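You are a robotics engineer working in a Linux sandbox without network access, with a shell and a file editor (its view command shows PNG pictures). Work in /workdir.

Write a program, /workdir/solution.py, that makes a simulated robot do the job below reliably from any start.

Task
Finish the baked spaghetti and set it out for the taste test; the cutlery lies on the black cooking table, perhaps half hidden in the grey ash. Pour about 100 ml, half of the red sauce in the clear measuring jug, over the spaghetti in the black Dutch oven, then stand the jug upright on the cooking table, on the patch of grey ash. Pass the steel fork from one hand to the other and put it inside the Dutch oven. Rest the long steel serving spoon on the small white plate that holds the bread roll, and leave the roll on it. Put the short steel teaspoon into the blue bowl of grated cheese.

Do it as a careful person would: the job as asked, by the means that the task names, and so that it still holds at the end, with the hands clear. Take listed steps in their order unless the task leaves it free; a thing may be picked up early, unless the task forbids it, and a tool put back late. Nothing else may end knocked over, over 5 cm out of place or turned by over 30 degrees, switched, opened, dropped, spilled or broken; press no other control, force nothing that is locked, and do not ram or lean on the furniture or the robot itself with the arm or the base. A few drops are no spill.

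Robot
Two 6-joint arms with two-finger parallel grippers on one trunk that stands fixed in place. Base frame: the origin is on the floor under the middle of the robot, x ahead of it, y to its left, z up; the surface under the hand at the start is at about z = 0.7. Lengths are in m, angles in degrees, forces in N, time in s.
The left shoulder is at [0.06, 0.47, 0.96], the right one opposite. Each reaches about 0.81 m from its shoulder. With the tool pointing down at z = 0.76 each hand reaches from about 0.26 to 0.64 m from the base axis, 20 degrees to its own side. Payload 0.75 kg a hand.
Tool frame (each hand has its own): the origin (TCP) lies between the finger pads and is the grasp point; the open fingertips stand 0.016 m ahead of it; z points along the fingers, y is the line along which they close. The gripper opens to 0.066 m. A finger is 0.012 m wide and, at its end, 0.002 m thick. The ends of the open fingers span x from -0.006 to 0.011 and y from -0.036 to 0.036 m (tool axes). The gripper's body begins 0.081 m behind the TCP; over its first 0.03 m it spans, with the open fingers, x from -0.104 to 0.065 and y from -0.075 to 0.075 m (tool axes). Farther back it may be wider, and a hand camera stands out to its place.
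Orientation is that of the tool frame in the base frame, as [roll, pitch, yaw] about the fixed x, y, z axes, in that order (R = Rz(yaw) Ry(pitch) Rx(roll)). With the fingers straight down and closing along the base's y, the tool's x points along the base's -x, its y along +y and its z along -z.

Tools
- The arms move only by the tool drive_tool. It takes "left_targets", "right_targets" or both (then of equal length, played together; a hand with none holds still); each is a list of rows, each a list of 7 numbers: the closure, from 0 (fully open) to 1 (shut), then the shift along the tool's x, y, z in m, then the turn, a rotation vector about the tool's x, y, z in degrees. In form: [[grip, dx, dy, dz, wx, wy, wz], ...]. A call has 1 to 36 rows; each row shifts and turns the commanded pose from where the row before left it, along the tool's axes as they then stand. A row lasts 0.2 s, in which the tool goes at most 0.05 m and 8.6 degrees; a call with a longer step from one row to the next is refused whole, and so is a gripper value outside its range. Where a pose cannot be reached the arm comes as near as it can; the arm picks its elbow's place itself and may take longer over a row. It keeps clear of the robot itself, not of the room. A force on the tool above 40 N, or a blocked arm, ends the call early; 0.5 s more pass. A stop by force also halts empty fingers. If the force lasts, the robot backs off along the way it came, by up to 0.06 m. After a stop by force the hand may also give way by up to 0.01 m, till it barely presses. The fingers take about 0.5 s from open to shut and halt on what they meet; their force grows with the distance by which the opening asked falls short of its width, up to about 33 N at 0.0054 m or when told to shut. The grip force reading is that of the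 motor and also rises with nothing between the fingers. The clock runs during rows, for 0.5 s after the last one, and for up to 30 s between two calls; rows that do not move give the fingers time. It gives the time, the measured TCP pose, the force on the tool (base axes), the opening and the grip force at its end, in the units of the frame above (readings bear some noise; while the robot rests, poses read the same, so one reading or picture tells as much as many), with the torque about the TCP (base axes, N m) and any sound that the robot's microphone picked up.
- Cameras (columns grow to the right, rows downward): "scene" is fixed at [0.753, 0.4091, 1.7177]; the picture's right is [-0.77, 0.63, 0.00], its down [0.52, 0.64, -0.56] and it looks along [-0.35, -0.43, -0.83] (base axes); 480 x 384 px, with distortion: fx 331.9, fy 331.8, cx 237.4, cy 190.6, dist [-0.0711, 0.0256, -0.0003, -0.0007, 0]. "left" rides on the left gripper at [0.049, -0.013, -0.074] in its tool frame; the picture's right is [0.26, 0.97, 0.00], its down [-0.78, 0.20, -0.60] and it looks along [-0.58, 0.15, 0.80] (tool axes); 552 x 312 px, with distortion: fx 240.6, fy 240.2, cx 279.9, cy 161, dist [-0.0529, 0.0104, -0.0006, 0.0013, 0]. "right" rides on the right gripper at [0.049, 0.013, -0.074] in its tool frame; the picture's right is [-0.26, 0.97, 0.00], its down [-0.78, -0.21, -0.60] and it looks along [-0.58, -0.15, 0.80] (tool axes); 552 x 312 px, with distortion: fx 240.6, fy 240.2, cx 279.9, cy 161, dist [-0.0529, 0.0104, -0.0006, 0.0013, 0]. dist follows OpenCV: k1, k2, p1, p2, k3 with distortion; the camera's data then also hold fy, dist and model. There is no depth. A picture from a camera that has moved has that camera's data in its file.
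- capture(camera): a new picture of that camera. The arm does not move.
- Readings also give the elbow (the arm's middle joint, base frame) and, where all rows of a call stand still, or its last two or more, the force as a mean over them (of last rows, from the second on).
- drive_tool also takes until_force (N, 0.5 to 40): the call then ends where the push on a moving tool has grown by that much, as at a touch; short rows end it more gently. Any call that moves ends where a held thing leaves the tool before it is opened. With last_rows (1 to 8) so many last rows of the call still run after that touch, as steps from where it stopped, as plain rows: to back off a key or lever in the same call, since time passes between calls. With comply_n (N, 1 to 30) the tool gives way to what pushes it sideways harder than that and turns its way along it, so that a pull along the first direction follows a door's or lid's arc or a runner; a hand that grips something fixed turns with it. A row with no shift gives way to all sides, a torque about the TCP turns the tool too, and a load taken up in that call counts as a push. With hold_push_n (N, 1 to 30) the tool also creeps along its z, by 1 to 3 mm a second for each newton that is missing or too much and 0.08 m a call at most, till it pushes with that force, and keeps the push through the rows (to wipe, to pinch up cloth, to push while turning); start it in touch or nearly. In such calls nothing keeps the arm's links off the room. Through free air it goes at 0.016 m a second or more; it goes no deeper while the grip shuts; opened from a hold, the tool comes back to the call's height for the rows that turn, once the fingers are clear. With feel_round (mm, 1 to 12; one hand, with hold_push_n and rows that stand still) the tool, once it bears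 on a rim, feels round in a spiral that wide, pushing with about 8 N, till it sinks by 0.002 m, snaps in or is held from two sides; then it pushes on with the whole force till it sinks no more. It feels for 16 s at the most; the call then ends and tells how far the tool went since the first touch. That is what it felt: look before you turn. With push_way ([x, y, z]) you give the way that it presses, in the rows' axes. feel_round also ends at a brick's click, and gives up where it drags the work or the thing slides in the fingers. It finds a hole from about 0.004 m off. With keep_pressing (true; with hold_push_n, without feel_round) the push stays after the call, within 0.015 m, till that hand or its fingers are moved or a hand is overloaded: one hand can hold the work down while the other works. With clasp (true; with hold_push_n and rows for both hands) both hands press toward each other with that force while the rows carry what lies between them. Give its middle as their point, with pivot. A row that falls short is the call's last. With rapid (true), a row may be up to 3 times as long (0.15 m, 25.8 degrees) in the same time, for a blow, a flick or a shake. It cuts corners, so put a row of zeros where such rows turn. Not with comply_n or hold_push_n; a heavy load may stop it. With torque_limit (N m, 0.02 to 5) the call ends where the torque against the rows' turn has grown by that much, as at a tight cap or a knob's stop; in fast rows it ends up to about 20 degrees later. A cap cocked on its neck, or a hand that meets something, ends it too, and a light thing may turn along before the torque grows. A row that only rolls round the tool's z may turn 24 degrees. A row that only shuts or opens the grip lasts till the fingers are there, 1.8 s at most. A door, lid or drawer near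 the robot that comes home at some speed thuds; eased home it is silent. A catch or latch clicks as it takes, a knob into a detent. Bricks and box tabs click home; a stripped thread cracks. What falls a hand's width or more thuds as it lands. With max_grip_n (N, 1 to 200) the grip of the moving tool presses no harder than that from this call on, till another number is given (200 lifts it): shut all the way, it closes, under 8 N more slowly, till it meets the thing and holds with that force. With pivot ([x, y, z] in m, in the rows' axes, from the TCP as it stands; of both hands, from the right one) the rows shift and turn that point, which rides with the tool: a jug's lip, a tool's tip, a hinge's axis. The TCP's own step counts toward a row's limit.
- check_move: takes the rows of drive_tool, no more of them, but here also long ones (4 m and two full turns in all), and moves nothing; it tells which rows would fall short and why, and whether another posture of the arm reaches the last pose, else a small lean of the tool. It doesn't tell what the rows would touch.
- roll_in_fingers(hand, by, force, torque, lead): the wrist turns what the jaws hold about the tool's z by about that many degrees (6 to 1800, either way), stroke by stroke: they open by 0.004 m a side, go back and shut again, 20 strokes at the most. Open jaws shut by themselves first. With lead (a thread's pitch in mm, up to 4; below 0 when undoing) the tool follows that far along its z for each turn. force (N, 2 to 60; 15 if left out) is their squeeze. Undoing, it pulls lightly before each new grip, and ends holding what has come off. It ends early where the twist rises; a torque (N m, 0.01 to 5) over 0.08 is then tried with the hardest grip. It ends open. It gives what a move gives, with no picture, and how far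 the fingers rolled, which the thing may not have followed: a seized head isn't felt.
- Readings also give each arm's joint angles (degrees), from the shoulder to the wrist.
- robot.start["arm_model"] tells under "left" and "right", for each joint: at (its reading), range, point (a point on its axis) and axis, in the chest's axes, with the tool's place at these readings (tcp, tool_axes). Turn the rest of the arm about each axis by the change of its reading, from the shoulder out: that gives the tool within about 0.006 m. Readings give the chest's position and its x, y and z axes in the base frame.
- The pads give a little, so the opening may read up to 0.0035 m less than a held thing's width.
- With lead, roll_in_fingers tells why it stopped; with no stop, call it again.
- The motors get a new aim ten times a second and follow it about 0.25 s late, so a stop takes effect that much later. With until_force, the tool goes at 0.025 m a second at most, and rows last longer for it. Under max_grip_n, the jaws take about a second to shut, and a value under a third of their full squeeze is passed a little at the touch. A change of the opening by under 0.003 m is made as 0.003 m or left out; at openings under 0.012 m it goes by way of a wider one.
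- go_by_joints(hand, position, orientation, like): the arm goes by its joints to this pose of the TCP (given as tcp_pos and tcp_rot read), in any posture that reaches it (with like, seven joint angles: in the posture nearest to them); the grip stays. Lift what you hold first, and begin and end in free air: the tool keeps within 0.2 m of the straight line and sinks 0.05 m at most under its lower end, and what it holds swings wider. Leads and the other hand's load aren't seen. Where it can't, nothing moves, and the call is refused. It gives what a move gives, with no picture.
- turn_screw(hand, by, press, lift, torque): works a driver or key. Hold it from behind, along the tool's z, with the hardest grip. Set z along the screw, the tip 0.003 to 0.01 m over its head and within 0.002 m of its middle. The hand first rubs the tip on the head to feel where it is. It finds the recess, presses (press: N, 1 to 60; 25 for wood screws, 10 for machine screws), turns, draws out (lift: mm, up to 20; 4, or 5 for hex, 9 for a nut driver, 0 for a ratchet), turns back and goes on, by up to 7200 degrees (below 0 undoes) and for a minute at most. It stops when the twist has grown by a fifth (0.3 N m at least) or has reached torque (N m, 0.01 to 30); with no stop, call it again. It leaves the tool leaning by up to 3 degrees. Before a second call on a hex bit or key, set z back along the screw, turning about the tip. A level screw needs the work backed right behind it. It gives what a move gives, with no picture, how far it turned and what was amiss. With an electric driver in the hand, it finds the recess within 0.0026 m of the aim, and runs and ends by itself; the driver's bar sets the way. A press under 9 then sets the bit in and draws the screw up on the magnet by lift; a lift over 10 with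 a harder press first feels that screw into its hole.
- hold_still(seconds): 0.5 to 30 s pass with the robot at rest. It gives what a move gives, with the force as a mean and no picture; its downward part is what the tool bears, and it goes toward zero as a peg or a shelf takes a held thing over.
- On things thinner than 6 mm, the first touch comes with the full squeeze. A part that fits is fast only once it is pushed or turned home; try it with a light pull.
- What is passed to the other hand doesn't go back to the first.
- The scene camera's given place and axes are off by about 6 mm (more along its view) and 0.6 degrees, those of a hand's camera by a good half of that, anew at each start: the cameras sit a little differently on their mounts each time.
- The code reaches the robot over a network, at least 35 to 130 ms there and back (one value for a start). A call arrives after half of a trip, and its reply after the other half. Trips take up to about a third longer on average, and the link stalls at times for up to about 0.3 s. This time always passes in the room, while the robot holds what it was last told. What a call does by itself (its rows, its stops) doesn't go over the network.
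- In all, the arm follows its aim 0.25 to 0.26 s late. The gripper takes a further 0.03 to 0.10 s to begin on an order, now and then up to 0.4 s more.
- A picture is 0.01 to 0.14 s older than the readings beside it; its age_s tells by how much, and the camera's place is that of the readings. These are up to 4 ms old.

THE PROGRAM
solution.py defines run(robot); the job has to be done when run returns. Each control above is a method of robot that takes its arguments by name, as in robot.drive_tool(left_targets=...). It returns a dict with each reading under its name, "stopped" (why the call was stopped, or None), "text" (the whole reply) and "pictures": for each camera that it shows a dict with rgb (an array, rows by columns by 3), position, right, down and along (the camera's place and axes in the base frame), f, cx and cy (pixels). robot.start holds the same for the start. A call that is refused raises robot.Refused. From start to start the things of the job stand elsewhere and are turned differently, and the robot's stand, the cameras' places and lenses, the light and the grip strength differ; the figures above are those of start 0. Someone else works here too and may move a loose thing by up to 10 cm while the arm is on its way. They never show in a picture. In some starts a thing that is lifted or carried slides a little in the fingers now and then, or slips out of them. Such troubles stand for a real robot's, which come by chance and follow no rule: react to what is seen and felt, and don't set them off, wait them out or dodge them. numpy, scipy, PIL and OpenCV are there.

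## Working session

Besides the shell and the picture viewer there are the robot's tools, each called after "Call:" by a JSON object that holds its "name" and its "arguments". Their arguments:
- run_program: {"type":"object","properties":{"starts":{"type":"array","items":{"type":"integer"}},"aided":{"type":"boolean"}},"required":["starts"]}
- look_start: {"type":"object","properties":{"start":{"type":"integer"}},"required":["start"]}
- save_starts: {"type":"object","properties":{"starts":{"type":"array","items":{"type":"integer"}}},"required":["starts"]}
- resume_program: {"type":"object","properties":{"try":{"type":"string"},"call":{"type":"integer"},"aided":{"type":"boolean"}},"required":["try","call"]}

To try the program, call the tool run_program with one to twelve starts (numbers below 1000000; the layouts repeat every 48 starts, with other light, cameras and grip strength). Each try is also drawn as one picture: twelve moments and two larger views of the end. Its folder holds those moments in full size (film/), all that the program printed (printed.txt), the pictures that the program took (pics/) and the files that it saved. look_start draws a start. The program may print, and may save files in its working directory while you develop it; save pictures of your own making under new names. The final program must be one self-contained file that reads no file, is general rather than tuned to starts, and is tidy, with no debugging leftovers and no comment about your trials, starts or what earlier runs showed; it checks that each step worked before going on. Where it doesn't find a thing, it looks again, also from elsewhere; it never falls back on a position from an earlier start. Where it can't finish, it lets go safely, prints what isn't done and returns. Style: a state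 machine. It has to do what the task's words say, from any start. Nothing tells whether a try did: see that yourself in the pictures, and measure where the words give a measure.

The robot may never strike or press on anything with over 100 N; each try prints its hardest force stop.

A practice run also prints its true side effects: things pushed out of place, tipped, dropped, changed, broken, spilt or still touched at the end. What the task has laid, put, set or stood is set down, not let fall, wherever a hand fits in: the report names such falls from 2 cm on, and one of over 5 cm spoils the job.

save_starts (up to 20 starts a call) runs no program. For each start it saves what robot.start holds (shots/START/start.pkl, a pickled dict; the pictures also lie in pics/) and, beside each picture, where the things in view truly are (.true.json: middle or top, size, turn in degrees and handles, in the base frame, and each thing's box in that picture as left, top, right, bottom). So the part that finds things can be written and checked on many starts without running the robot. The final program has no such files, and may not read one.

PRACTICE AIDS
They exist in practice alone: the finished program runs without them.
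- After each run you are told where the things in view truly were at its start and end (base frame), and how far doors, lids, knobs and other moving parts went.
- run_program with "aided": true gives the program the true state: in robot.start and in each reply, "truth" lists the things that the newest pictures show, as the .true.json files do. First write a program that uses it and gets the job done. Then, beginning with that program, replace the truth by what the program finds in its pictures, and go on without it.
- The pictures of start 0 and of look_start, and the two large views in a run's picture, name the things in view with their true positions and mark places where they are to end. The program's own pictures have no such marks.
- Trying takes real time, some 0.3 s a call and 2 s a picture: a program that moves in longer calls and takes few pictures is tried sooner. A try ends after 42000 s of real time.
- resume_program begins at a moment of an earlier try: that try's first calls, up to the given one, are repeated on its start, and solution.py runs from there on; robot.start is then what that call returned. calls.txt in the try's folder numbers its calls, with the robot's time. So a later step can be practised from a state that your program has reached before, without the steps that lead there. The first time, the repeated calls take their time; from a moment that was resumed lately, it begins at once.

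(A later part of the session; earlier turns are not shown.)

```bash
cd /workdir && cat src/head.py src/a_geometry.py src/b_views.py src/c_arm.py
```

```text
import contextlib
import copy
import enum
from collections import Counter, namedtuple

import cv2
import numpy as np
from scipy import linalg, ndimage, optimize
from scipy.spatial import cKDTree
from scipy.spatial.distance import cdist
from scipy.spatial.transform import Rotation


# ------------------------------------------------------------------ geometry

UP = np.array([0.0, 0.0, 1.0])
TABLE_Z, TABLE_DEPTH = 0.70, 0.39


def unit(v):
    v = np.asarray(v, float)
    return v / np.maximum(np.linalg.norm(v, axis=-1, keepdims=True), 1e-12)


def wrap(degrees):
    return (np.asarray(degrees) + 180.0) % 360.0 - 180.0


def heading(degrees):
    """Level unit vectors with the given bearings."""
    a = np.radians(degrees)
    return np.stack([np.cos(a), np.sin(a), np.zeros_like(a)], -1)


def bearing(v):
    v = np.asarray(v)
    return np.degrees(np.arctan2(v[..., 1], v[..., 0]))


def shift(x, y=None, z=None):
    """Translations as 4 x 4 poses, from vectors or from their three parts."""
    p = np.asarray(x, float) if y is None else np.stack(np.broadcast_arrays(x, y, z), -1)
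    T = np.tile(np.eye(4), p.shape[:-1] + (1, 1))
    T[..., :3, 3] = p
    return T


def turn(axis, degrees):
    """Rotations about the x, y or z axis as 4 x 4 poses."""
    a = np.radians(np.asarray(degrees, float))
    i, j = {"x": (1, 2), "y": (2, 0), "z": (0, 1)}[axis]
    T = np.tile(np.eye(4), a.shape + (1, 1))
    T[..., i, i] = T[..., j, j] = np.cos(a)
    T[..., j, i] = np.sin(a)
    T[..., i, j] = -np.sin(a)
    return T


def make_pose(R, p):
    T = shift(p)
    T[..., :3, :3] = R
    return T


def inverse(T):
    R = np.swapaxes(T[..., :3, :3], -1, -2)
    return make_pose(R, -(R @ T[..., :3, 3:])[..., 0])


def carry(T, points):
    """Points (n x 3) taken through one pose or many."""
    return np.asarray(points) @ np.swapaxes(T[..., :3, :3], -1, -2) + T[..., None, :3, 3]


def nudged(T, change):
    """Poses shifted by change[:3] and turned about their origins by change[3:] (radians), in base axes."""
    change = np.asarray(change)
    R = Rotation.from_rotvec(change[..., 3:].reshape(-1, 3)).as_matrix().reshape(change.shape[:-1] + (3, 3))
    return make_pose(R @ T[..., :3, :3], T[..., :3, 3] + change[..., :3])


def difference(A, B):
    """The change for which nudged(A, change) is B."""
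    R = B[..., :3, :3] @ np.swapaxes(A[..., :3, :3], -1, -2)
    spin = Rotation.from_matrix(R.reshape(-1, 3, 3)).as_rotvec().reshape(R.shape[:-1])
    return np.concatenate([B[..., :3, 3] - A[..., :3, 3], spin], -1)


def apart(A, B):
    """Distance (m) and angle (degrees) between poses."""
    change = difference(A, B)
    return np.linalg.norm(change[..., :3], axis=-1), np.degrees(np.linalg.norm(change[..., 3:], axis=-1))


def line(A, B):
    """Closely spaced poses along the straight way from A to B."""
    distance, angle = apart(A, B)
    count = int(max(distance / 0.008, angle / 2.5)) + 2
    return nudged(A, np.linspace(0, 1, count)[:, None] * difference(A, B))


def through(*poses):
    return np.concatenate([line(A, B) for A, B in zip(poses, poses[1:])])


def raised(T, height):
    return shift(0, 0, height) @ T


def withdrawn(T, distance):
    return T @ shift(0, 0, -distance)


def combinations(*values):
    """All combinations of the values, as one flat array for each argument."""
    return [v.ravel() for v in np.meshgrid(*values, indexing="ij")]


def cheapest(costs, count):
    """The numbers of at most so many of the least finite costs."""
    return np.argsort(costs, kind="stable")[:min(np.isfinite(costs).sum(), count)]
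# ------------------------------------------------------------------ pictures

# Ranges of log(red / green), log(green / blue), their difference and the brightness.
COLOURS = {
    "sauce": [(0.38, 3.0), (-0.2, 1.5), (0.18, 3.0), (0.15, 1.0)],
    "bread": [(0.16, 0.7), (0.14, 0.9), (-0.4, 0.16), (0.25, 1.0)],
    "blue": [(-1.0, -0.10), (-0.35, 0.25), (-1.0, -0.12), (0.05, 1.0)],
    "cheese": [(-0.1, 0.25), (0.08, 0.5), (-0.4, 0.0), (0.15, 0.55)],
    "pale": [(-0.12, 0.25), (-0.15, 0.3), (-0.25, 0.15), (0.30, 1.0)],
    "slate": [(-0.4, -0.02), (-0.35, 0.15), (-0.25, 0.15), (0.05, 0.45)],
    "black": [(-0.5, 0.7), (-0.5, 0.5), (-0.3, 0.5), (-1.0, 0.19)],
}


class View:
    """A picture with its camera. `tool` is the read pose of the hand that carries the camera."""

    def __init__(self, picture, arm=None):
        self.rgb = np.asarray(picture["rgb"])
        self.height, self.width = self.rgb.shape[:2]
        self.K = np.array([[picture["f"], 0, picture["cx"]],
                           [0, picture.get("fy", picture["f"]), picture["cy"]], [0, 0, 1.0]])
        self.dist = np.array(picture.get("dist", np.zeros(5)), float)
        u, _, vt = np.linalg.svd(np.array([picture["right"], picture["down"], picture["along"]]).T)
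        camera = make_pose(u @ vt, picture["position"])
        self.arm = arm
        self.tool = arm.read.copy() if arm else camera
        self.open_view = arm.open_view(arm.opening) if arm else np.ones(self.rgb.shape[:2], np.float32)
        self.uncluttered = self.open_view
        self.basis = arm.error_basis(self.tool) if arm else None
        self.place(self.basis @ arm.error_weights if arm else np.zeros(6))
        self.located = False
        self.colours, self.fields = {}, {}

    def place(self, error):
        """Takes the camera's carrier to be off its reading by `error`."""
        self.error = error
        self.true_tool = nudged(self.tool, error)
        self.pose = self.true_tool @ self.arm.mount if self.arm else self.true_tool
        self.eye = self.pose[:3, 3]

    def local(self, points):
        return (np.asarray(points) - self.eye) @ self.pose[:3, :3]

    def project(self, points):
        return self.to_pixels(self.local(points))

    def to_pixels(self, p):
        depth = np.maximum(p[..., 2], 1e-4)
        x, y = np.clip(p[..., 0] / depth, -3, 3), np.clip(p[..., 1] / depth, -3, 3)
        k1, k2, p1, p2, _ = self.dist
        r2 = x * x + y * y
        radial = 1 + k1 * r2 + k2 * r2 * r2
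        u = x * radial + 2 * p1 * x * y + p2 * (r2 + 2 * x * x)
        v = y * radial + p1 * (r2 + 2 * y * y) + 2 * p2 * x * y
        return np.stack([self.K[0, 0] * u + self.K[0, 2], self.K[1, 1] * v + self.K[1, 2]], -1)

    def slopes(self, pixels):
        pixels = np.asarray(pixels, float).reshape(-1, 1, 2)
        return cv2.undistortPoints(pixels, self.K, self.dist).reshape(-1, 2)

    def rays(self, pixels):
        s = self.slopes(pixels)
        return unit(np.c_[s, np.ones(len(s))] @ self.pose[:3, :3].T)

    def on_level(self, pixels, z):
        rays = self.rays(pixels)
        return self.eye + rays * ((z - self.eye[2]) / np.minimum(rays[:, 2], -1e-3))[:, None]

    def sample(self, image, points):
        """Values of an image of this view at the given points in space; 0 outside the picture."""
        return pick(image, self.project(points))

    def colour(self, name):
        """How well each pixel fits a colour, from -1 to 1; 0 where the view is hidden."""
        if name not in self.colours:
            rgb = cv2.GaussianBlur(self.rgb.astype(np.float32), (0, 0), 0.7) + 6
            warm, yellow = np.log(rgb[..., 0] / rgb[..., 1]), np.log(rgb[..., 1] / rgb[..., 2])
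            values = np.stack([warm, yellow, warm - yellow, rgb.max(-1) / 400], -1)
            low, high = np.array(COLOURS[name], np.float32).T
            inside = np.minimum(values - low, high - values).min(-1)
            self.colours[name] = np.clip(inside / 0.04, -1, 1)
        return self.colours[name] * self.uncluttered

    def edges(self, blur):
        if blur not in self.fields:
            self.fields[blur] = edge_field(self.rgb, self.uncluttered, blur)
        return self.fields[blur]

    def whole(self):
        """This view with all that the fingers do not hide."""
        other = copy.copy(self)
        other.uncluttered, other.fields = self.open_view, {}
        return other

    def without(self, clouds, table=None):
        """This view less the known things (clouds of points) and all that is not within the table's border."""
        mask = np.ones(self.rgb.shape[:2], np.uint8)
        for cloud in clouds:
            cloud = cloud[self.local(cloud)[:, 2] > 0.03]
            if len(cloud):
                cv2.fillConvexPoly(mask, cv2.convexHull(self.project(cloud).astype(np.int32)), 0)
        if table is not None:
            pixels = np.stack(np.meshgrid(np.arange(0, self.width, 2), np.arange(0, self.height, 2)), -1)
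            spots = carry(inverse(table), self.on_level(pixels + 0.5, TABLE_Z)).reshape(pixels.shape[:2] + (3,))
            inside = (spots[..., 0] > 0.006) & (spots[..., 0] < TABLE_DEPTH - 0.008) & (spots[..., 1] < -0.006)
            mask &= cv2.resize(inside.astype(np.uint8), (self.width, self.height), interpolation=cv2.INTER_NEAREST)
        other = copy.copy(self)
        other.uncluttered = self.uncluttered * cv2.erode(mask, np.ones((5, 5)))
        other.fields = {}
        return other


def edge_field(rgb, usable, blur):
    """The direction of the edge at each pixel as (cos 2a, sin 2a), shortened where the edge is faint."""
    image = np.sqrt(rgb.astype(np.float32) + 8)
    dx, dy = (cv2.Scharr(image, -1, *order, scale=1 / 32) for order in ((1, 0), (0, 1)))
    mean = np.full((1, 3), 1 / 3, np.float32)
    xx, yy, xy = (cv2.transform(a * b, mean) for a, b in ((dx, dx), (dy, dy), (dx, dy)))
    strength = (xx + yy + 0.006) ** 0.75
    field = np.dstack([(yy - xx) / strength * usable, -2 * xy / strength * usable])
    return cv2.GaussianBlur(field, (0, 0), blur)


def doubled(directions):
    """Plane directions as (cos 2a, sin 2a)."""
    x, y = directions[..., 0], directions[..., 1]
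    return np.stack([x * x - y * y, 2 * x * y], -1) / (x * x + y * y + 1e-12)[..., None]


def pick(image, pixels):
    """Interpolated values of an image at pixels (... x 2); 0 outside the picture."""
    shape = pixels.shape[:-1]
    count = int(np.prod(shape))
    flat = np.zeros((-(-max(count, 1) // 1024) * 1024, 2), np.float32)
    flat[:count] = pixels.reshape(-1, 2)
    values = cv2.remap(image, flat.reshape(-1, 1024, 2), None, cv2.INTER_LINEAR)
    return values.reshape((-1,) + image.shape[2:])[:count].reshape(shape + image.shape[2:])


def level_grid(low, high, step, z):
    """Points of a level grid; rows run along x and columns along y."""
    x, y = np.meshgrid(np.arange(low[0], high[0], step), np.arange(low[1], high[1], step), indexing="ij")
    return np.stack([x, y, np.full_like(x, z)], -1)


class TableMap:
    """Landmarks on the table top, by which the true poses of the hands are found.

    The joint readings are some degrees off. Each picture is matched to the landmarks, and a
    bundle adjustment then fits the landmarks, the pictures' poses and each arm's error model.
    """

    LOW, HIGH = (0.17, -0.25), (0.72, 0.50)
    LEVEL, LEVEL_SPREAD, ASH_DEPTH = TABLE_Z + 0.003, 0.004, 0.0062
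    SPREAD = np.r_[[0.0015] * 3, [np.radians(0.4)] * 3]
    FOUNDING_VIEWS, LATER_VIEWS = 8, 6

    def __init__(self, arms):
        self.arms = arms
        self.sift = cv2.SIFT_create(contrastThreshold=0.012)
        self.views = []
        self.points = np.zeros((0, 3))
        self.looks = np.zeros((0, 128), np.float32)
        self.heights = np.zeros(0)
        self.sightings = []

    def features(self, view):
        """Places, looks and likely heights of the marks that a picture shows on the table."""
        step = 0.001
        grid = level_grid(self.LOW, self.HIGH, step, self.LEVEL)
        pixels = view.project(grid)
        grain = max(view.eye[2] - self.LEVEL, 0.05) / view.K[0, 0]
        grey = cv2.GaussianBlur(cv2.cvtColor(view.rgb, cv2.COLOR_RGB2GRAY), (0, 0), 0.4 * step / grain)
        usable = (pick(view.uncluttered, pixels) > 0.99) & (unit(view.eye - grid)[..., 2] > 0.35)
        keys, looks = self.sift.detectAndCompute(pick(grey, pixels), cv2.erode(usable.astype(np.uint8), np.ones((7, 7))))
        if looks is None:
            return np.zeros((0, 3)), np.zeros((0, 128), np.float32), np.zeros(0)
        cells = np.array([key.pt[::-1] for key in keys])
        rounded, first = np.unique(np.round(cells).astype(int), axis=0, return_index=True)
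        points = np.c_[self.LOW + cells[first] * step, np.full(len(first), self.LEVEL)]
        ash, seen = (cv2.blur(layer.astype(np.float32), (45, 45))[tuple(rounded.T)]
                     for layer in (usable & (pick(view.colour("pale"), pixels) > 0), usable))
        return points, looks[first], TABLE_Z + self.ASH_DEPTH * (ash / seen) ** 3

    def match(self, points, looks, within):
        """Pairs (feature, landmark) that look alike, lie near each other and agree on one plane."""
        if len(points) < 12 or len(self.points) < 12:
            return np.zeros((2, 0), int)
        gaps = (looks ** 2).sum(1)[:, None] + (self.looks ** 2).sum(1) - 2 * looks @ self.looks.T
        near = np.hypot(*(np.subtract.outer(points[:, k], self.points[:, k]) for k in (0, 1))) < within
        gaps = np.where(near, gaps, np.inf)
        best = gaps.argmin(1)
        least = gaps.min(1)
        elsewhere = np.hypot(*(np.subtract.outer(self.points[best, k], self.points[:, k]) for k in (0, 1))) > 0.004
        ours = np.flatnonzero((least < 0.68 * np.where(elsewhere, gaps, np.inf).min(1)) & (least < 300 ** 2))
        if len(ours) < 12:
            return np.zeros((2, 0), int)
        _, agree = cv2.findHomography(points[ours, :2], self.points[best[ours], :2], cv2.RANSAC, 0.003, maxIters=5000)
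        ours = ours[agree[:, 0] > 0] if agree is not None else ours[:0]
        return np.array([ours, best[ours]])

    def add(self, view):
        """Finds the true pose of a view, if it shows enough of the landmarks. The first views found the map."""
        points, looks, heights = self.features(view)
        ours, theirs = self.match(points, looks, 0.09)
        if self.views and len(ours) < 16:
            return
        if len(self.views) == self.FOUNDING_VIEWS + self.LATER_VIEWS:
            del self.views[self.FOUNDING_VIEWS], self.sightings[self.FOUNDING_VIEWS]
        new = np.setdiff1d(np.arange(len(points) if len(self.views) < self.FOUNDING_VIEWS else 0), ours)
        if len(self.points):
            crowd = cKDTree(self.points).query_ball_point(points[new], 0.01, return_length=True)
            new = new[crowd < 14]
        marks = np.r_[theirs, len(self.points) + np.arange(len(new))].astype(int)
        pixels = view.project(points[np.r_[ours, new].astype(int)])
        self.sightings.append((marks, view.slopes(pixels) if len(pixels) else pixels))
        self.points = np.vstack([self.points, points[new]])
        self.looks = np.vstack([self.looks, looks[new]])
        self.heights = np.r_[self.heights, heights[new]]
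        self.views.append(view)
        view.located = True
        self.adjust()

    def adjust(self, rounds=6):
        views, count = self.views, len(self.views)
        seen_in = np.concatenate([np.full(len(marks), k) for k, (marks, _) in enumerate(self.sightings)])
< truncated lines 349-385 >
...en(used), 6 * count, 3)
            reduced = VP @ PP
            errors = np.concatenate([view.error for view in views])
            H = linalg.block_diag(*VV) + prior - np.tensordot(reduced, VP, ((0, 2), (0, 2)))
            g = gv.ravel() - prior @ errors - np.tensordot(reduced, gp, ((0, 2), (0, 1)))
            change = np.linalg.solve(H, g)
            self.points[used] += (PP @ (gp - change @ VP)[:, :, None])[..., 0]
            for view, step in zip(views, change.reshape(count, 6)):
                view.place(difference(view.tool, nudged(view.true_tool, step)))

        for view, (own, slopes) in zip(views, self.sightings):
            alone = ~np.isin(own, used)
            rays = np.c_[slopes[alone], np.ones(alone.sum())] @ view.pose[:3, :3].T
            self.points[own[alone]] = view.eye + rays * ((self.LEVEL - view.eye[2]) / rays[:, 2:])
        for arm in self.arms:
            own = [view for view in views if view.arm is arm]
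            if own:
                weights = [1 / self.SPREAD] * (len(own) - 1) + [2.5 / self.SPREAD]
                basis = np.vstack([view.basis * weight[:, None] for view, weight in zip(own, weights)])
                errors = np.concatenate([view.error * weight for view, weight in zip(own, weights)])
                arm.error_weights = np.linalg.solve(basis.T @ basis + np.eye(basis.shape[1]), basis.T @ errors)

    def prior(self):
        """Inverse covariance of all views' pose errors; views of one arm share its error model."""
        size = 6 * len(self.views)
        spread = np.zeros((size, size))
        for i, a in enumerate(self.views):
            for j, b in enumerate(self.views):
                block = spread[6 * i:6 * i + 6, 6 * j:6 * j + 6]
                if a.arm is b.arm:
                    block += a.basis @ b.basis.T
                if i == j:
                    block += np.diag(self.SPREAD ** 2)
        return np.linalg.inv(spread)


# ------------------------------------------------------------------ arms

class Setback(Exception):
    """A step did not go as planned; the state machine decides how to go on."""


class Surprise(Setback):
    """A setback which shows that things are not where they were taken to be."""


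FULL_OPENING, RELEASE = 0.066, 0.016
TIP, CAMERA = 0.016, (0.047, 0.0, -0.096)
# Cross sections of a finger: tool z, least and greatest tool x, inner and outer face beyond half the opening.
FINGER = np.array([[TIP, -0.002, 0.007, 0.0, 0.004], [-0.030, -0.0183, 0.018, 0.0043, 0.024],
                   [-0.050, -0.025, 0.026, 0.006, 0.038], [-0.081, -0.020, 0.024, 0.006, 0.036]])
PAD = 0.0025
# The gripper's body, cameras and wrist as balls: tool x, y, z and radius.
PALM = np.array([[x, y, -0.099, 0.019] for x in (-0.01, 0.01) for y in np.linspace(-0.058, 0.058, 7)]
                + [[-0.080, 0, -0.108, 0.031], [-0.045, 0, -0.110, 0.022]]
                + [[CAMERA[0], y, CAMERA[2], 0.019] for y in (-0.012, 0.012)] + [[0, 0, z, 0.038] for z in (-0.135, -0.165, -0.195)])


def finger_section(z):
    return [np.interp(-z, -FINGER[:, 0], FINGER[:, k]) for k in range(1, 5)]


def hand_balls(opening):
    balls = []
    for z in (0.013, 0.007, 0.0, -0.008, -0.018, -0.030, -0.045, -0.062):
        low, high, inner, outer = finger_section(z)
        radius = max((outer - inner) / 2, 0.003)
        balls += [[x, side * (opening + inner + outer) / 2, z, radius]
                  for x in (low + radius * 0.8, high - radius * 0.8) for side in (-1, 1)]
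    return np.vstack([balls, PALM])


class Arm:
    """One arm. Poses given to it are true poses of the TCP; it converts them to its own readings."""

    ELBOW = np.array([0.06, 0.0, 0.3])
    FOREARM, HAND = 0.3, 0.1997
    LOWEST = np.array([-170, -95, 30, -160, 14, -169.0])
    HIGHEST = np.array([170, 67, 168, 160, 118, 169.0])
    SAG = np.array([0, 0.9, 0.25, 0, 0, 0])
    FRICTION = np.array([0.18, 0.8, 0.45, 0.25, 0.25, 0.25])

    def __init__(self, robot, name):
        self.robot, self.name = robot, name
        start = robot.start
        self.shoulder = np.array(start["arm_model"][name]["point"][1]) + start["chest position"]
        self.note(start)
        self.command = self.read.copy()
        self.closure = 0.0
        self.lag = np.c_[self.SAG, self.FRICTION]
        self.lag_spread = np.eye(2) * (0.3 * self.FRICTION[:, None, None]) ** 2
        self.error_weights = np.zeros(self.error_basis(self.read).shape[-1])
        self.held = self.grips = None
        self.masks, self.mask_margin = {}, 21
        self.camera = View(start["pictures"][name])
        self.mount = inverse(self.read) @ self.camera.pose

    def note(self, reply):
        R = Rotation.from_euler("xyz", reply[self.name + "_tcp_rot"], degrees=True).as_matrix()
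        self.read = make_pose(R, reply[self.name + "_tcp_pos"])
        self.opening = reply[self.name + "_gripper_width"]
        self.reply = reply

    # kinematics

    def frames(self, q):
        """The frames of the six joints and of the TCP."""
        q = np.moveaxis(np.asarray(q), -1, 0)
        waist = shift(self.shoulder) @ turn("z", q[0])
        upper = waist @ turn("y", q[1])
        fore = upper @ shift(self.ELBOW) @ turn("y", q[2])
        roll = fore @ shift(0, 0, self.FOREARM) @ turn("z", q[3])
        wrist = roll @ turn("y", q[4])
        hand = wrist @ turn("z", q[5])
        return waist, upper, fore, roll, wrist, hand, hand @ shift(0, 0, self.HAND)

    def forward(self, q):
        return self.frames(q)[-1]

    def joints(self, T):
        """Joint angles with the elbow up and the wrist bent down; the arm is stretched where T is too far."""
        wrist = T[..., :3, 3] - self.HAND * T[..., :3, 2] - self.shoulder
        upper, offset = np.linalg.norm(self.ELBOW), np.degrees(np.arctan2(self.ELBOW[0], self.ELBOW[2]))
        span = np.linalg.norm(wrist, axis=-1)

        def arccos(x):
            return np.degrees(np.arccos(np.clip(x, -1, 1)))

        waist = bearing(wrist)
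        elbow = arccos((span ** 2 - upper ** 2 - self.FOREARM ** 2) / (2 * upper * self.FOREARM)) + offset
        lift = arccos(wrist[..., 2] / span) - arccos((span ** 2 + upper ** 2 - self.FOREARM ** 2) / (2 * upper * span)) - offset
        M = turn("y", -lift - elbow) @ turn("z", -waist) @ T
        twist = np.degrees(np.arctan2(M[..., 2, 1], -M[..., 2, 0]))
        return np.stack([waist, lift, elbow, bearing(M[..., :3, 2]), arccos(M[..., 2, 2]), twist], -1)

    def leeway(self, q):
        """Degrees left to the nearest joint limit."""
        return np.minimum(q - self.LOWEST, self.HIGHEST - q).min(-1)

    def reach(self, T):
        """The leeway of the joints at true poses."""
        leeway = self.leeway(self.joints(T))
        close = np.abs(leeway) < 20
        leeway[close] = self.leeway(self.joints(self.as_read(T[close])))
        return leeway

    def error_basis(self, T):
        """The ways in which the true pose may differ from a read one, each scaled to its usual size:
        joint offsets, sag of the joints, a misplaced base and a misplaced camera."""
        frames = self.frames(self.joints(T))
        tcp = T[..., :3, 3]
        columns = []

        def swing(axis, pivot, degrees):
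            axis = np.broadcast_to(axis, tcp.shape) * np.radians(degrees)
            columns.append(np.concatenate([np.cross(axis, tcp - pivot), axis], -1))

        def slide(axis, metres):
            columns.append(np.concatenate([np.broadcast_to(axis, tcp.shape) * metres, 0 * tcp], -1))

        weight_at = tcp - 0.1 * T[..., :3, 2]
        for frame, along, offset, sag in zip(frames, (2, 1, 1, 2, 1, 2), (1.5, 1.5, 1.5, 3, 2, 2.5), (0, 1, 2, 8, 8, 0)):
            axis, pivot = frame[..., :3, along], frame[..., :3, 3]
            swing(axis, pivot, offset)
            if sag:
                swing(axis, pivot, sag * (np.cross(weight_at - pivot, -UP) * axis).sum(-1, keepdims=True))
        for k in range(3):
            slide(np.eye(3)[k], 0.007)
            swing(np.eye(3)[k], self.shoulder, 1.2)
            slide(T[..., :3, k], 0.004)
            swing(T[..., :3, k], tcp, 1.0)
        return np.stack(columns, -1)

    def as_true(self, T):
        return nudged(T, self.error_basis(T) @ self.error_weights)

    def as_read(self, T):
        read = T
        for _ in range(2):
            read = nudged(T, -self.error_basis(read) @ self.error_weights)
        return read

    @property
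    def pose(self):
        return self.as_true(self.read)

    @property
    def load(self):
        """Points on the held thing, in the tool frame."""
        return carry(inverse(self.held.grip), self.held.shape.rough) if self.held else None

    def balls(self, T, opening=None, load=None):
        """Centres and radii of balls that cover the arm, the hand and a load (points in the tool frame)."""
        hand = hand_balls(self.opening if opening is None else opening)
        if load is not None:
            hand = np.vstack([hand, np.c_[load, np.full(len(load), 0.002)]])
        frames = self.frames(self.joints(T))
        elbow, wrist = frames[2][..., None, :3, 3], frames[3][..., None, :3, 3]
        forearm = elbow + np.linspace(0, 0.87, 8)[:, None] * (wrist - elbow)
        return np.concatenate([carry(T, hand[:, :3]), forearm], -2), np.r_[hand[:, 3], [0.034] * 8]

    def open_view(self, opening):
        """Where the hand's camera sees past the fingers (1) and where not (0)."""
        key = round(opening / 0.002)
        if key not in self.masks:
            mask = np.ones(self.camera.rgb.shape[:2], np.uint8)
            for side in (-1, 1):
                slices = []
                for z in np.linspace(TIP, -0.064, 17):
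                    low, high, inner, outer = finger_section(z)
                    corners = [[x, side * (opening / 2 + y), z] for x in (low, high) for y in (inner, outer)]
                    slices.append(self.camera.to_pixels(carry(inverse(self.mount), corners)))
                for pair in zip(slices, slices[1:]):
                    cv2.fillConvexPoly(mask, cv2.convexHull(np.vstack(pair).astype(np.int32)), 0)
            self.masks[key] = cv2.erode(mask, np.ones((self.mask_margin,) * 2)).astype(np.float32)
        return self.masks[key]

    def remount(self, offset):
        """Corrects the camera's place, given by how much the fingers seem to be off theirs."""
        self.mount = shift(-offset) @ self.mount
        self.masks, self.mask_margin = {}, 7

    # motion

    def take_command(self):
        """Makes the pose at which the arm stands its commanded pose."""
        pose = self.forward(self.joints(self.read) - self.lag[:, 0])
        angles = Rotation.from_matrix(pose[:3, :3]).as_euler("xyz", degrees=True)
        try:
            self.note(self.robot.go_by_joints(hand=self.name, position=pose[:3, 3].tolist(), orientation=angles.tolist(),
                                              like=self.reply[self.name + "_joint angles"]))
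            self.command = pose
        except self.robot.Refused:
            self.command = self.read.copy()

    def send(self, commands, **options):
        """Drives through commanded poses, one to a row."""
        for first in range(0, len(commands), 36):
            poses = np.concatenate([[self.command], commands[first:first + 36]])
            steps = inverse(poses[:-1]) @ poses[1:]
            turns = Rotation.from_matrix(steps[:, :3, :3]).as_rotvec(degrees=True)
            rows = np.c_[np.full(len(steps), self.closure), steps[:, :3, 3], turns].tolist()
            reply = self.robot.drive_tool(**{self.name + "_targets": rows}, **options)
            self.note(reply)
            self.command = poses[-1]
            if reply["stopped"] or "out of reach" in reply["text"]:
                self.take_command()
                raise Surprise(f"the {self.name} arm was held up ({reply['stopped'] or 'out of reach'})")

    def follow(self, path, pace=1.0, free=True):
        """Moves along true poses at a share of full pace, with a lead against the joints' sag and friction.
        Free moves, which touch nothing, serve to learn both."""
        now = self.joints(self.read)
        q = self.joints(self.as_read(path))
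        q += np.linspace(1, 0, len(q))[:, None] ** 4 * wrap(now - q[0])
        poses = self.forward(q)
        distance, angle = apart(poses[:-1], poses[1:])
        effort = np.maximum(np.maximum(distance / 0.028, angle / 6.0), np.abs(np.diff(q, axis=0)).max(1) / 9.0)
        effort = np.r_[0, np.cumsum(effort / pace + 1e-9)]
        count = int(np.ceil(effort[-1])) + 2
        speed = np.minimum(np.minimum(np.arange(count) + 1, count - np.arange(count)), 3)
        times = np.cumsum(speed) / speed.sum() * effort[-1]
        q = np.stack([np.interp(times, effort, q[:, k]) for k in range(6)], -1)

        sag, friction = self.lag.T
        lead = np.clip((self.joints(self.command) - now + sag) / friction, -1, 1)
        commands, last = [self.command], now
        for row in q:
            lead, last = np.clip(lead + (row - last) / 0.06, -1, 1), row
            aim = self.forward(row - sag + lead * friction)
            distance, angle = apart(commands[-1], aim)
            parts = int(max(distance / 0.046, angle / 8.0)) + 1
            commands += list(nudged(commands[-1], np.outer(np.arange(1, parts + 1) / parts, difference(commands[-1], aim))))
        self.send(np.array(commands[1:]))
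        if free:
            self.learn_lag(self.joints(self.read) - q[-1], lead, np.abs(q[-1] - now)[1:].max())

    def learn_lag(self, miss, lead, travel):
        """One step of a Kalman filter for each joint's sag and friction; both change with the posture."""
        drift = self.FRICTION * (0.08 + 0.008 * min(travel, 40))
        spread = self.lag_spread + np.eye(2) * drift[:, None, None] ** 2
        effect = np.c_[np.ones(6), -lead]
        shared = (spread @ effect[..., None])[..., 0]
        noise = 0.08 ** 2 + ((1 - np.abs(lead)) * self.FRICTION) ** 2
        gain = shared / ((effect * shared).sum(1) + noise)[:, None]
        self.lag += gain * np.clip(miss, -1.5, 1.5)[:, None]
        self.lag[:, 1] = np.clip(self.lag[:, 1], 0.2 * self.FRICTION, 3 * self.FRICTION)
        self.lag_spread = spread - gain[:, :, None] * shared[:, None]

    def settle(self, goal, within=0.0015, tries=4):
        """Corrects the pose until the TCP is near the goal; returns the distance left."""
        for _ in range(tries):
            distance, angle = apart(self.pose, goal)
            if distance < within and angle < within * 500:
                break
            self.follow(line(self.pose, goal), 0.4)
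        return apart(self.pose, goal)[0]

    def set_opening(self, opening, **options):
        self.closure = float(np.clip(1 - opening / FULL_OPENING, 0, 1))
        self.send(np.array([self.command] * 2), **options)

    def wait(self, seconds):
        self.note(self.robot.hold_still(seconds=seconds))
```

```bash
cd /workdir && cat src/d_things.py src/e_room.py
```

```text
# ------------------------------------------------------------------ things

PORTION = 100.0
JUG_FOOT, SAUCE_BOTTOM, SAUCE_FLARE = 0.049, 0.0048, 0.052


def sauce_radius(z):
    return JUG_FOOT + SAUCE_FLARE * z


def resampled(curve, step):
    """Evenly spaced points along a polyline, and its directions there."""
    curve = np.asarray(curve, float)
    along = np.r_[0, np.cumsum(np.linalg.norm(np.diff(curve, axis=0), axis=1))]
    marks = np.linspace(0, along[-1], max(int(along[-1] / step), 1) + 1)
    ends = np.stack([np.interp(marks, along, part) for part in curve.T], -1)
    return (ends[1:] + ends[:-1]) / 2, unit(np.diff(ends, axis=0))


def ring(radius, z, count=72):
    return heading(np.linspace(0, 360, count + 1)) * np.reshape(radius, (-1, 1)) + UP * z


def turned_surface(profile, step=0.007):
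    """Points on the surface that a profile of (radius, height) sweeps round the z axis."""
    samples = np.vstack([profile[:1], resampled(profile, step)[0], profile[-1:]])
    return np.vstack([ring(r, z, int(2 * np.pi * r / step) + 1) for r, z in samples])


def thinned(points, spacing):
    """Some of the points, the outermost first, such that none is farther than `spacing` from them."""
    kept, gaps = [], np.linalg.norm(points - points.mean(0), axis=1) + 1
    while gaps.max() > spacing:
        kept.append(points[gaps.argmax()])
        gaps = np.minimum(gaps, np.linalg.norm(points - kept[-1], axis=1))
    return np.array(kept)


class Shape:
    """A thing's form in its own frame, whose origin is on the table under it.

    `curves` show as edges in pictures, `patches` are points of known colour and `surface` serves to
    keep clear of the thing. `usual` is the evidence that pictures give of it. A round thing has a `radius`;
    one whose turn can be seen has a `lever`.
    """

    def __init__(self, curves, surface, usual, patches=(), radius=0.0, lever=0.0, step=0.006):
        parts = [resampled(curve, step) for curve in curves]
        self.outline, self.tangents = (np.vstack(part) for part in zip(*parts))
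        self.surface, self.usual, self.patches, self.radius, self.lever = surface, usual, patches, radius, lever
        self.rough = thinned(surface, 3 * step)
        self.height = surface[:, 2].max()


class Cutlery(Shape):
    """A piece of cutlery, from its stations (x towards the head, half width, height of its edge)."""

    def __init__(self, stations, usual, extra=()):
        self.stations = np.array(stations)
        sides = [self.stations * [1, side, 1] for side in (1, -1)]
        edge = np.vstack([resampled(self.stations, 0.005)[0], self.stations[[0, -1]]])
        surface = np.vstack([edge * [1, share, 1] for share in (-1, 0, 1)])
        super().__init__(sides + list(extra), surface, usual, lever=self.stations[-1, 0], step=0.004)

    def at(self, x):
        """The point of the middle line at x."""
        return np.stack([x, np.zeros_like(x), np.interp(x, self.stations[:, 0], self.stations[:, 2])], -1)


def spoon_bowl(first, last, half_width, low, high):
    a = np.radians(np.linspace(12, 180, 12))
    share = (1 - np.cos(a)) / 2
    return np.c_[first + (last - first) * share, half_width * np.sin(a) * (1 + 0.1 * np.cos(a)), low + (high - low) * share].tolist()


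def jug_shape(volume):
    """The jug with so many ml of sauce, its handle along x."""
    level = SAUCE_BOTTOM + volume * 1e-6 / (np.pi * sauce_radius(0.015) ** 2)
    rim = ring(0.0595 + 0.012 * np.exp(-((np.linspace(0, 360, 145) - 180) / 17) ** 2), 0.145, 144)
    bar = np.array([[0.060, 0, 0.134], [0.085, 0, 0.134], [0.096, 0, 0.128], [0.099, 0, 0.115], [0.099, 0, 0.040]])
    sides = [bar + [0, y, 0] for y in (-0.01, 0.01)]
    surface = np.vstack([turned_surface([(JUG_FOOT, 0), (0.060, 0.145)]), rim] + [resampled(side, 0.005)[0] for side in sides])
    patches = [("sauce", np.vstack([ring(0.02, level, 6), ring(0.04, level, 12)]), 1.0)]
    return Shape([rim, ring(sauce_radius(level), level)] + sides, surface, 0.63, patches, radius=0.06, lever=0.1, step=0.005)


def table_shape():
    """The left end of the table, from its near left corner."""
    def border(inset):
        return np.array([[inset, -0.42, 0], [inset, -inset, 0], [TABLE_DEPTH - 0.03, -inset, 0]])

    patches = [("slate", resampled(border(inset), 0.02)[0], weight) for inset, weight in ((0.018, 1.0), (-0.012, -1.0))]
    return Shape([border(0.0), border(0.005)], border(0.0), 0.85, patches, lever=0.4, step=0.015)


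def finger_shape():
    """The edges of the open fingers that a hand's camera sees, in the tool frame."""
    edges = np.array([[[0.007, 0.004, TIP], [0.0153, 0.0164, -0.02]], [[0.007, 0, TIP], [-0.0021, 0, TIP]],
                      [[-0.0021, 0, TIP], [-0.0183, 0.0043, -0.03]]]) + [0, FULL_OPENING / 2, 0]
    edges = np.vstack([edges, edges * [1, -1, 1]])
    return Shape(edges, edges.reshape(-1, 3), 0.8, step=0.0012)


SHAPES = {
    "fingers": finger_shape(),
    "table": table_shape(),
    "jug": jug_shape(2 * PORTION),
    "oven": Shape([ring(0.161, 0.153), ring(0.143, 0.09)],
                  turned_surface([(0.15, 0), (0.165, 0.11), (0.192, 0.135), (0.165, 0.155), (0.146, 0.155), (0.14, 0.115),
                                  (0.115, 0.115), (0.10, 0.10), (0.0, 0.102)], 0.009), 0.7,
                  [("pale", np.vstack([ring(0.06, 0.09, 8), ring(0.13, 0.09, 24)]), 2.0), ("pale", ring(0.153, 0.15, 24), -2.0)],
                  0.163, step=0.012),
    "plate": Shape([ring(0.080, 0.019)], turned_surface([(0.045, 0.009), (0.080, 0.019)], 0.005), 1.5,
                   [("bread", ring(0.015, 0.04, 8), 0.6), ("pale", ring(0.068, 0.017, 16), 1.0), ("pale", ring(0.092, 0.02, 16), -0.5)], 0.08),
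    "roll": Shape([ring(0.044, 0.024)], turned_surface([(0.042, 0.012), (0.045, 0.022), (0.040, 0.034), (0.026, 0.046), (0.0, 0.051)], 0.005), 0.7,
                  [("bread", ring(0.034, 0.03, 16), 1.5), ("bread", ring(0.056, 0.035, 16), -1.5)], 0.045),
    "bowl": Shape([ring(0.0525, 0.055)], turned_surface([(0.035, 0.0), (0.046, 0.025), (0.0525, 0.056), (0.042, 0.033), (0.0, 0.033)], 0.005), 0.8,
                  [("blue", ring(0.047, 0.05, 16), 1.0), ("cheese", ring(0.015, 0.025, 8), 0.7)], 0.0525),
    "serving spoon": Cutlery([[-0.134, 0.002, 0.002], [-0.128, 0.009, 0.002], [-0.08, 0.0078, 0.004], [-0.03, 0.006, 0.011],
                              [0.015, 0.0037, 0.017], [0.044, 0.004, 0.018]] + spoon_bowl(0.052, 0.134, 0.0288, 0.016, 0.018), 0.8),
    "fork": Cutlery([[-0.0975, 0.002, 0.002], [-0.093, 0.0052, 0.002], [-0.04, 0.0045, 0.0065], [0.002, 0.0027, 0.011],
                     [0.014, 0.003, 0.012], [0.035, 0.0104, 0.008], [0.048, 0.0125, 0.006], [0.07, 0.012, 0.009],
                     [0.0975, 0.0105, 0.019]], 0.7,
                    [[[0.05, y, 0.006], [0.07, y, 0.009], [0.0975, y, 0.019]] for y in (-0.0065, 0, 0.0065)]),
    "teaspoon": Cutlery([[-0.07, 0.001, 0.001], [-0.066, 0.0045, 0.001], [-0.045, 0.0038, 0.003], [0.005, 0.0019, 0.0105],
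                         [0.021, 0.0022, 0.0125]] + spoon_bowl(0.026, 0.069, 0.0145, 0.011, 0.011), 0.6),
}
CUTLERY = ("serving spoon", "fork", "teaspoon")


class Thing:
    """A thing of the job. `pose` is None until it is found; while it is held, `grip` is the tool's pose in its frame."""

    def __init__(self, name, pose=None):
        self.name, self.shape, self.pose = name, SHAPES[name], pose
        self.grip = None
        self.strength = 1.0
        self.done = False

    @property
    def centre(self):
        return self.pose[:3, 3]

    @property
    def standing(self):
        """Whether it rests at a known place."""
        return self.pose is not None and self.grip is None

    def points(self):
        return carry(self.pose, self.shape.surface)

    @contextlib.contextmanager
    def supposed_at(self, pose):
        """Lets a plan take the thing to be somewhere else, or nowhere."""
        real = self.pose
        self.pose = pose
        try:
            yield
        finally:
            self.pose = real


def lying(x, y, yaw):
    """Poses of things that stand or lie on the table."""
    return shift(x, y, TABLE_Z) @ turn("z", yaw)


class Grips:
    """Ways to take a thing: poses of the tool in its frame, their costs, the fingers' opening on the way in,
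    and the least and the greatest opening once they hold it."""

    def __init__(self, poses, costs, opening, widths):
        self.poses, self.costs, self.opening, self.widths = poses, costs + np.zeros(len(poses)), opening, widths
        self.release = min(opening, np.mean(widths) + RELEASE)

    def priced(self, costs):
        """Those of the grips that have a finite cost."""
        return Grips(self.poses[np.isfinite(costs)], costs[np.isfinite(costs)], self.opening, self.widths)


def edge_grips(name, places, leans=(-35, -18, 0, 18, 35)):
    """From above on the edges of a handle, leaning along it, the fingertips clear of the table."""
    x, lean, flip = combinations(places, leans, (0, 180))
    spots, angle = SHAPES[name].at(x), np.radians(np.abs(lean))
    depth = np.minimum((spots[:, 2] - 0.002 - 0.005 * np.sin(angle)) / np.cos(angle), 0.009)
    poses = shift(spots) @ turn("y", 180 + lean) @ turn("z", flip) @ shift(-PAD, 0, depth - TIP)
    return Grips(poses, np.abs(x) / 0.025 + (lean / 35) ** 2 + (0.009 - depth) / 0.004, 0.028, (0.0004, 0.016))


def back_grips():
    """From the back on the edges of the fork's handle, to take it from the other hand."""
    x, lean, flip = combinations((-0.042, -0.052, -0.062), (-25, -6, 15), (0, 180))
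    poses = shift(SHAPES["fork"].at(x)) @ turn("y", lean) @ turn("z", flip) @ shift(-PAD, 0, 0.012 - TIP)
    return Grips(poses, np.abs(x + 0.042) / 0.02 + ((lean + 6) / 25) ** 2, 0.044, (0.003, 0.016))


def wall_grips():
    """On the jug's wall, away from the handle and the spout."""
    side, angle, flip = combinations((-1, 1), np.arange(35, 146, 15), (-90, 90))
    poses = turn("z", side * angle) @ shift(0.0585, 0, 0.145) @ turn("y", 5) @ turn("x", 180) @ turn("z", flip) @ shift(-PAD, 0, 0.022)
    return Grips(poses, 0.0, 0.036, (0.001, 0.007))


# For pouring, one finger lies on the handle's bar and the other inside the wall, so that the jug cannot swing.
POURING_GRIPS = Grips(shift(0.0775, 0, 0.108) @ turn("x", 180) @ turn("z", [-90, 90]) @ shift(-PAD, 0, 0),
                      [0.0, 1.0], FULL_OPENING, (0.042, 0.054))
PASSING_GRIPS = back_grips()
GRIPS = {
    "jug": wall_grips(),
    "serving spoon": edge_grips("serving spoon", (-0.036, -0.02, -0.004, 0.012, 0.036)),
    "fork": edge_grips("fork", (-0.02, -0.008, 0.004), (-18, 0, 18, 35)),
    "teaspoon": edge_grips("teaspoon", (-0.014, -0.004, 0.006)),
}


def fork_in_oven():
    """Back up, as the second hand holds it, across the middle of the food."""
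    yaw, along = combinations(np.arange(0, 360, 20), (0.0, 0.012))
    return turn("z", yaw) @ shift(along, 0, 0.109) @ turn("y", -3) @ turn("x", 180) @ shift(0, 0, -0.0125)


def spoon_on_plate():
    """On a chord of the plate, its narrow neck beside the roll."""
    yaw, side = combinations(np.arange(0, 360, 15), (-1, 1))
    return turn("z", yaw) @ shift(-0.014, side * 0.054, 0.015)


def teaspoon_in_bowl():
    """Head down on the cheese, its handle over the rim."""
    yaw, pitch = combinations(np.arange(0, 360, 15), (20, 30))
    return turn("z", yaw) @ shift(0.012, 0, 0.036) @ turn("y", pitch) @ shift(-0.047, 0, 0)


# What each piece of cutlery goes to, and its possible poses in that thing's frame.
HOMES = {"fork": ("oven", fork_in_oven()), "serving spoon": ("plate", spoon_on_plate()), "teaspoon": ("bowl", teaspoon_in_bowl())}
# ------------------------------------------------------------------ the room

class Room:
    """What is known of the surroundings, and the ways through them.
    `floor` is the height under which a moving arm must not go unless it is at work there."""

    PLATFORM_EDGE, PLATFORM_TOP = 0.18, 0.835
    RAILING_TOP = 1.13
    OVER_ALL, OVER_TABLE = 0.87, 0.725
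    DIRECTIONS = unit([d for d in np.ndindex(3, 3, 3) if d != (1, 1, 1)] - np.ones(3))

    def __init__(self, arms):
        self.left, self.right = self.arms = arms
        self.things = {name: Thing(name) for name in ("oven", "plate", "roll", "bowl", "jug") + CUTLERY}
        self.table = Thing("table")
        self.floor = self.OVER_ALL

    @property
    def wall(self):
        """Where the wind shield and the railing stand behind the table."""
        return self.table.centre[0] + TABLE_DEPTH if self.table.standing else 0.59

    def obstacles(self, ignore=(), arm=None):
        """A search tree of points on the things, and on an arm."""
        clouds = [thing.points() for thing in self.things.values() if thing.standing and thing not in ignore]
        if arm:
            centres, radii = arm.balls(arm.pose, load=arm.load)
            clouds.append((centres[:, None] + radii[:, None, None] * self.DIRECTIONS).reshape(-1, 3))
        return cKDTree(np.vstack(clouds + [[[9.0, 9.0, 9.0]]]), 32, compact_nodes=False, balanced_tree=False)

    def other(self, arm):
        return self.left if arm is self.right else self.right

    def gaps(self, tree, centres, radii, floor=0.0):
        """The free space round balls."""
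        x, z = centres[..., 0], centres[..., 2]
        gap = np.minimum(tree.query(centres, distance_upper_bound=0.08)[0], 0.08)
        gap = np.minimum(gap, np.maximum(self.wall - x, z - self.RAILING_TOP))
        gap = np.minimum(gap, np.hypot(np.maximum(x - self.PLATFORM_EDGE, 0), np.maximum(z - self.PLATFORM_TOP, 0)))
        return np.minimum(gap, z - floor) - radii

    def free_space(self, arm, poses, tree, opening=None, load=None, floor=0.0):
        """The least free space round an arm at each of the poses; -1 where its camera would meet its forearm."""
        centres, radii = arm.balls(poses, opening, load)
        folded = np.linalg.norm(centres[:, -8:] - carry(poses, [CAMERA]), axis=-1).min(-1) < 0.072
        return np.where(folded, -1.0, self.gaps(tree, centres, radii, floor).min(-1))

    def clearance(self, arm, poses, tree, opening=None, load=None, floor=0.0):
        """Like the free space, but also -1 where the arm cannot take the pose."""
        result = np.where(arm.reach(poses) > 0, 0.0, -1.0)
        result[result == 0] = self.free_space(arm, poses[result == 0], tree, opening, load, floor)
        return result

    def difficulty(self, arm, poses, opening, ignore):
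        """The cost of taking or leaving something at each of the poses; infinite where the hand does not fit in."""
        ways = np.stack([poses, withdrawn(poses, 0.035), withdrawn(poses, 0.075), raised(poses, 0.07)])
        leeway, tree = arm.reach(ways).min(0), self.obstacles(ignore)
        gap = np.where(leeway > 2, 1.0, -1.0)
        for way in ways:
            gap[gap > 0.006] = np.minimum(gap[gap > 0.006], self.free_space(arm, way[gap > 0.006], tree, opening))
        return np.where(gap > 0.006, np.maximum(0.022 - gap, 0) / 0.006 + np.maximum(12 - leeway, 0) / 5, np.inf)

    def passable(self, arm, path, tree, floor, margin):
        """Whether the arm can follow a path; near its ends it may be as close to things as it is at those ends."""
        q = arm.joints(path)
        if np.abs(np.diff(q, axis=0)).max() > 25:
            return False
        gaps = self.clearance(arm, path, tree, load=arm.load, floor=floor)
        travelled = np.r_[0, np.cumsum(apart(path[:-1], path[1:])[0])]
        needed = np.minimum(gaps[0] - 0.003 + 0.15 * travelled, gaps[-1] - 0.003 + 0.15 * (travelled[-1] - travelled))
        if gaps[0] < -0.5:
            gaps, needed = gaps[travelled > 0.02], 0 * needed[travelled > 0.02]
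        return bool(len(gaps) and np.all(gaps >= np.clip(needed, -0.02, margin)))

    def route(self, arm, goal):
        """A free path to a pose, or None."""
        start, tree = arm.pose, self.obstacles(arm=self.other(arm))
        demands = [(self.OVER_ALL - 0.02, 0.03)] * (arm.held is None) + [(self.floor, 0.03), (self.floor, 0.012)]
        for floor, margin in demands:
            for height in min(start[2, 3], goal[2, 3]) + np.array([0, 0.015, 0.04, 0.08, 0.13, 0.18, 0.24, 0.30]):
                A, B = (raised(T, max(0, height - T[2, 3])) for T in (start, goal))
                for middle in self.ways(arm, A, B):
                    path = np.concatenate([line(start, A), middle, line(B, goal)])
                    if self.passable(arm, path, tree, floor, margin):
                        return path
        return None

    @staticmethod
    def ways(arm, A, B):
        """Ways from A to B. They keep an upright hand upright."""
        a, b = arm.joints(A), arm.joints(B)
        share = np.linspace(0, 1, int(np.abs(b - a).max() / 1.5) + 2)[:, None]
        for bulge in (0, 12, 25):
            yield arm.forward(a + share * (b - a) + np.sin(np.pi * share) * [0, -bulge, 0.6 * bulge, 0, 0.4 * bulge, 0])
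        yield line(A, B)

    def outlooks(self, arm, points, distance, slants, earlier=()):
        """Poses from which the arm's camera sees most of the points, best first.
        Directions from which earlier views have seen a point count for less."""
        points = np.asarray(points)
        slant, side, aim, roll = combinations(slants, np.arange(0, 360, 30), (-6, -22), np.arange(0, 360, 20))
        cameras = (shift(points.mean(0)) @ turn("z", side) @ turn("y", 180 - slant) @ shift(0, 0, -distance)
                   @ turn("z", roll) @ turn("x", aim))
        poses = cameras @ inverse(arm.mount)
        usable = self.clearance(arm, poses, self.obstacles(arm=self.other(arm)), load=arm.load, floor=self.floor) > 0.025
        usable &= arm.leeway(arm.joints(poses)) > 8
        poses, cameras = poses[usable], cameras[usable]
        if not len(poses):
            return poses
        eyes = cameras[:, None, :3, 3]
        gain = pick(arm.open_view(arm.opening), arm.camera.to_pixels(carry(inverse(cameras), points)))
        gain *= self.unhidden(eyes, points)
        for view in earlier:
            alike = np.exp(-(np.linalg.norm(unit(eyes - points) - unit(view.eye - points), axis=-1) / 0.5) ** 2)
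            gain *= 1 - view.sample(view.open_view, points) * (0.3 + 0.6 * alike)
        travel = np.abs(arm.joints(poses) - arm.joints(arm.read)).max(1)
        return poses[np.argsort(-gain.sum(1) * (1 - travel / 1200))]

    def unhidden(self, eyes, points):
        """Whether the lines from the eyes to the points pass by the platform and the tall things."""
        rise = eyes - points
        spots = points + rise * ((self.PLATFORM_TOP - points[:, 2]) / rise[..., 2])[..., None]
        free = (spots[..., 0] > self.PLATFORM_EDGE) | (points[:, 2] > self.PLATFORM_TOP)
        for thing in self.things.values():
            if not (thing.standing and thing.shape.radius):
                continue
            centre, top = thing.pose[:3, 3], thing.pose[2, 3] + thing.shape.height
            outside = np.linalg.norm((points - centre)[:, :2], axis=-1) > thing.shape.radius + 0.05 * (thing.name == "jug")
            for share in (0.5, 1.0):
                spots = points + rise * (share * np.maximum(top - points[:, 2], 0) / rise[..., 2])[..., None]
                free &= ~outside | (np.linalg.norm((spots - centre)[..., :2], axis=-1) > thing.shape.radius)
        return free
```

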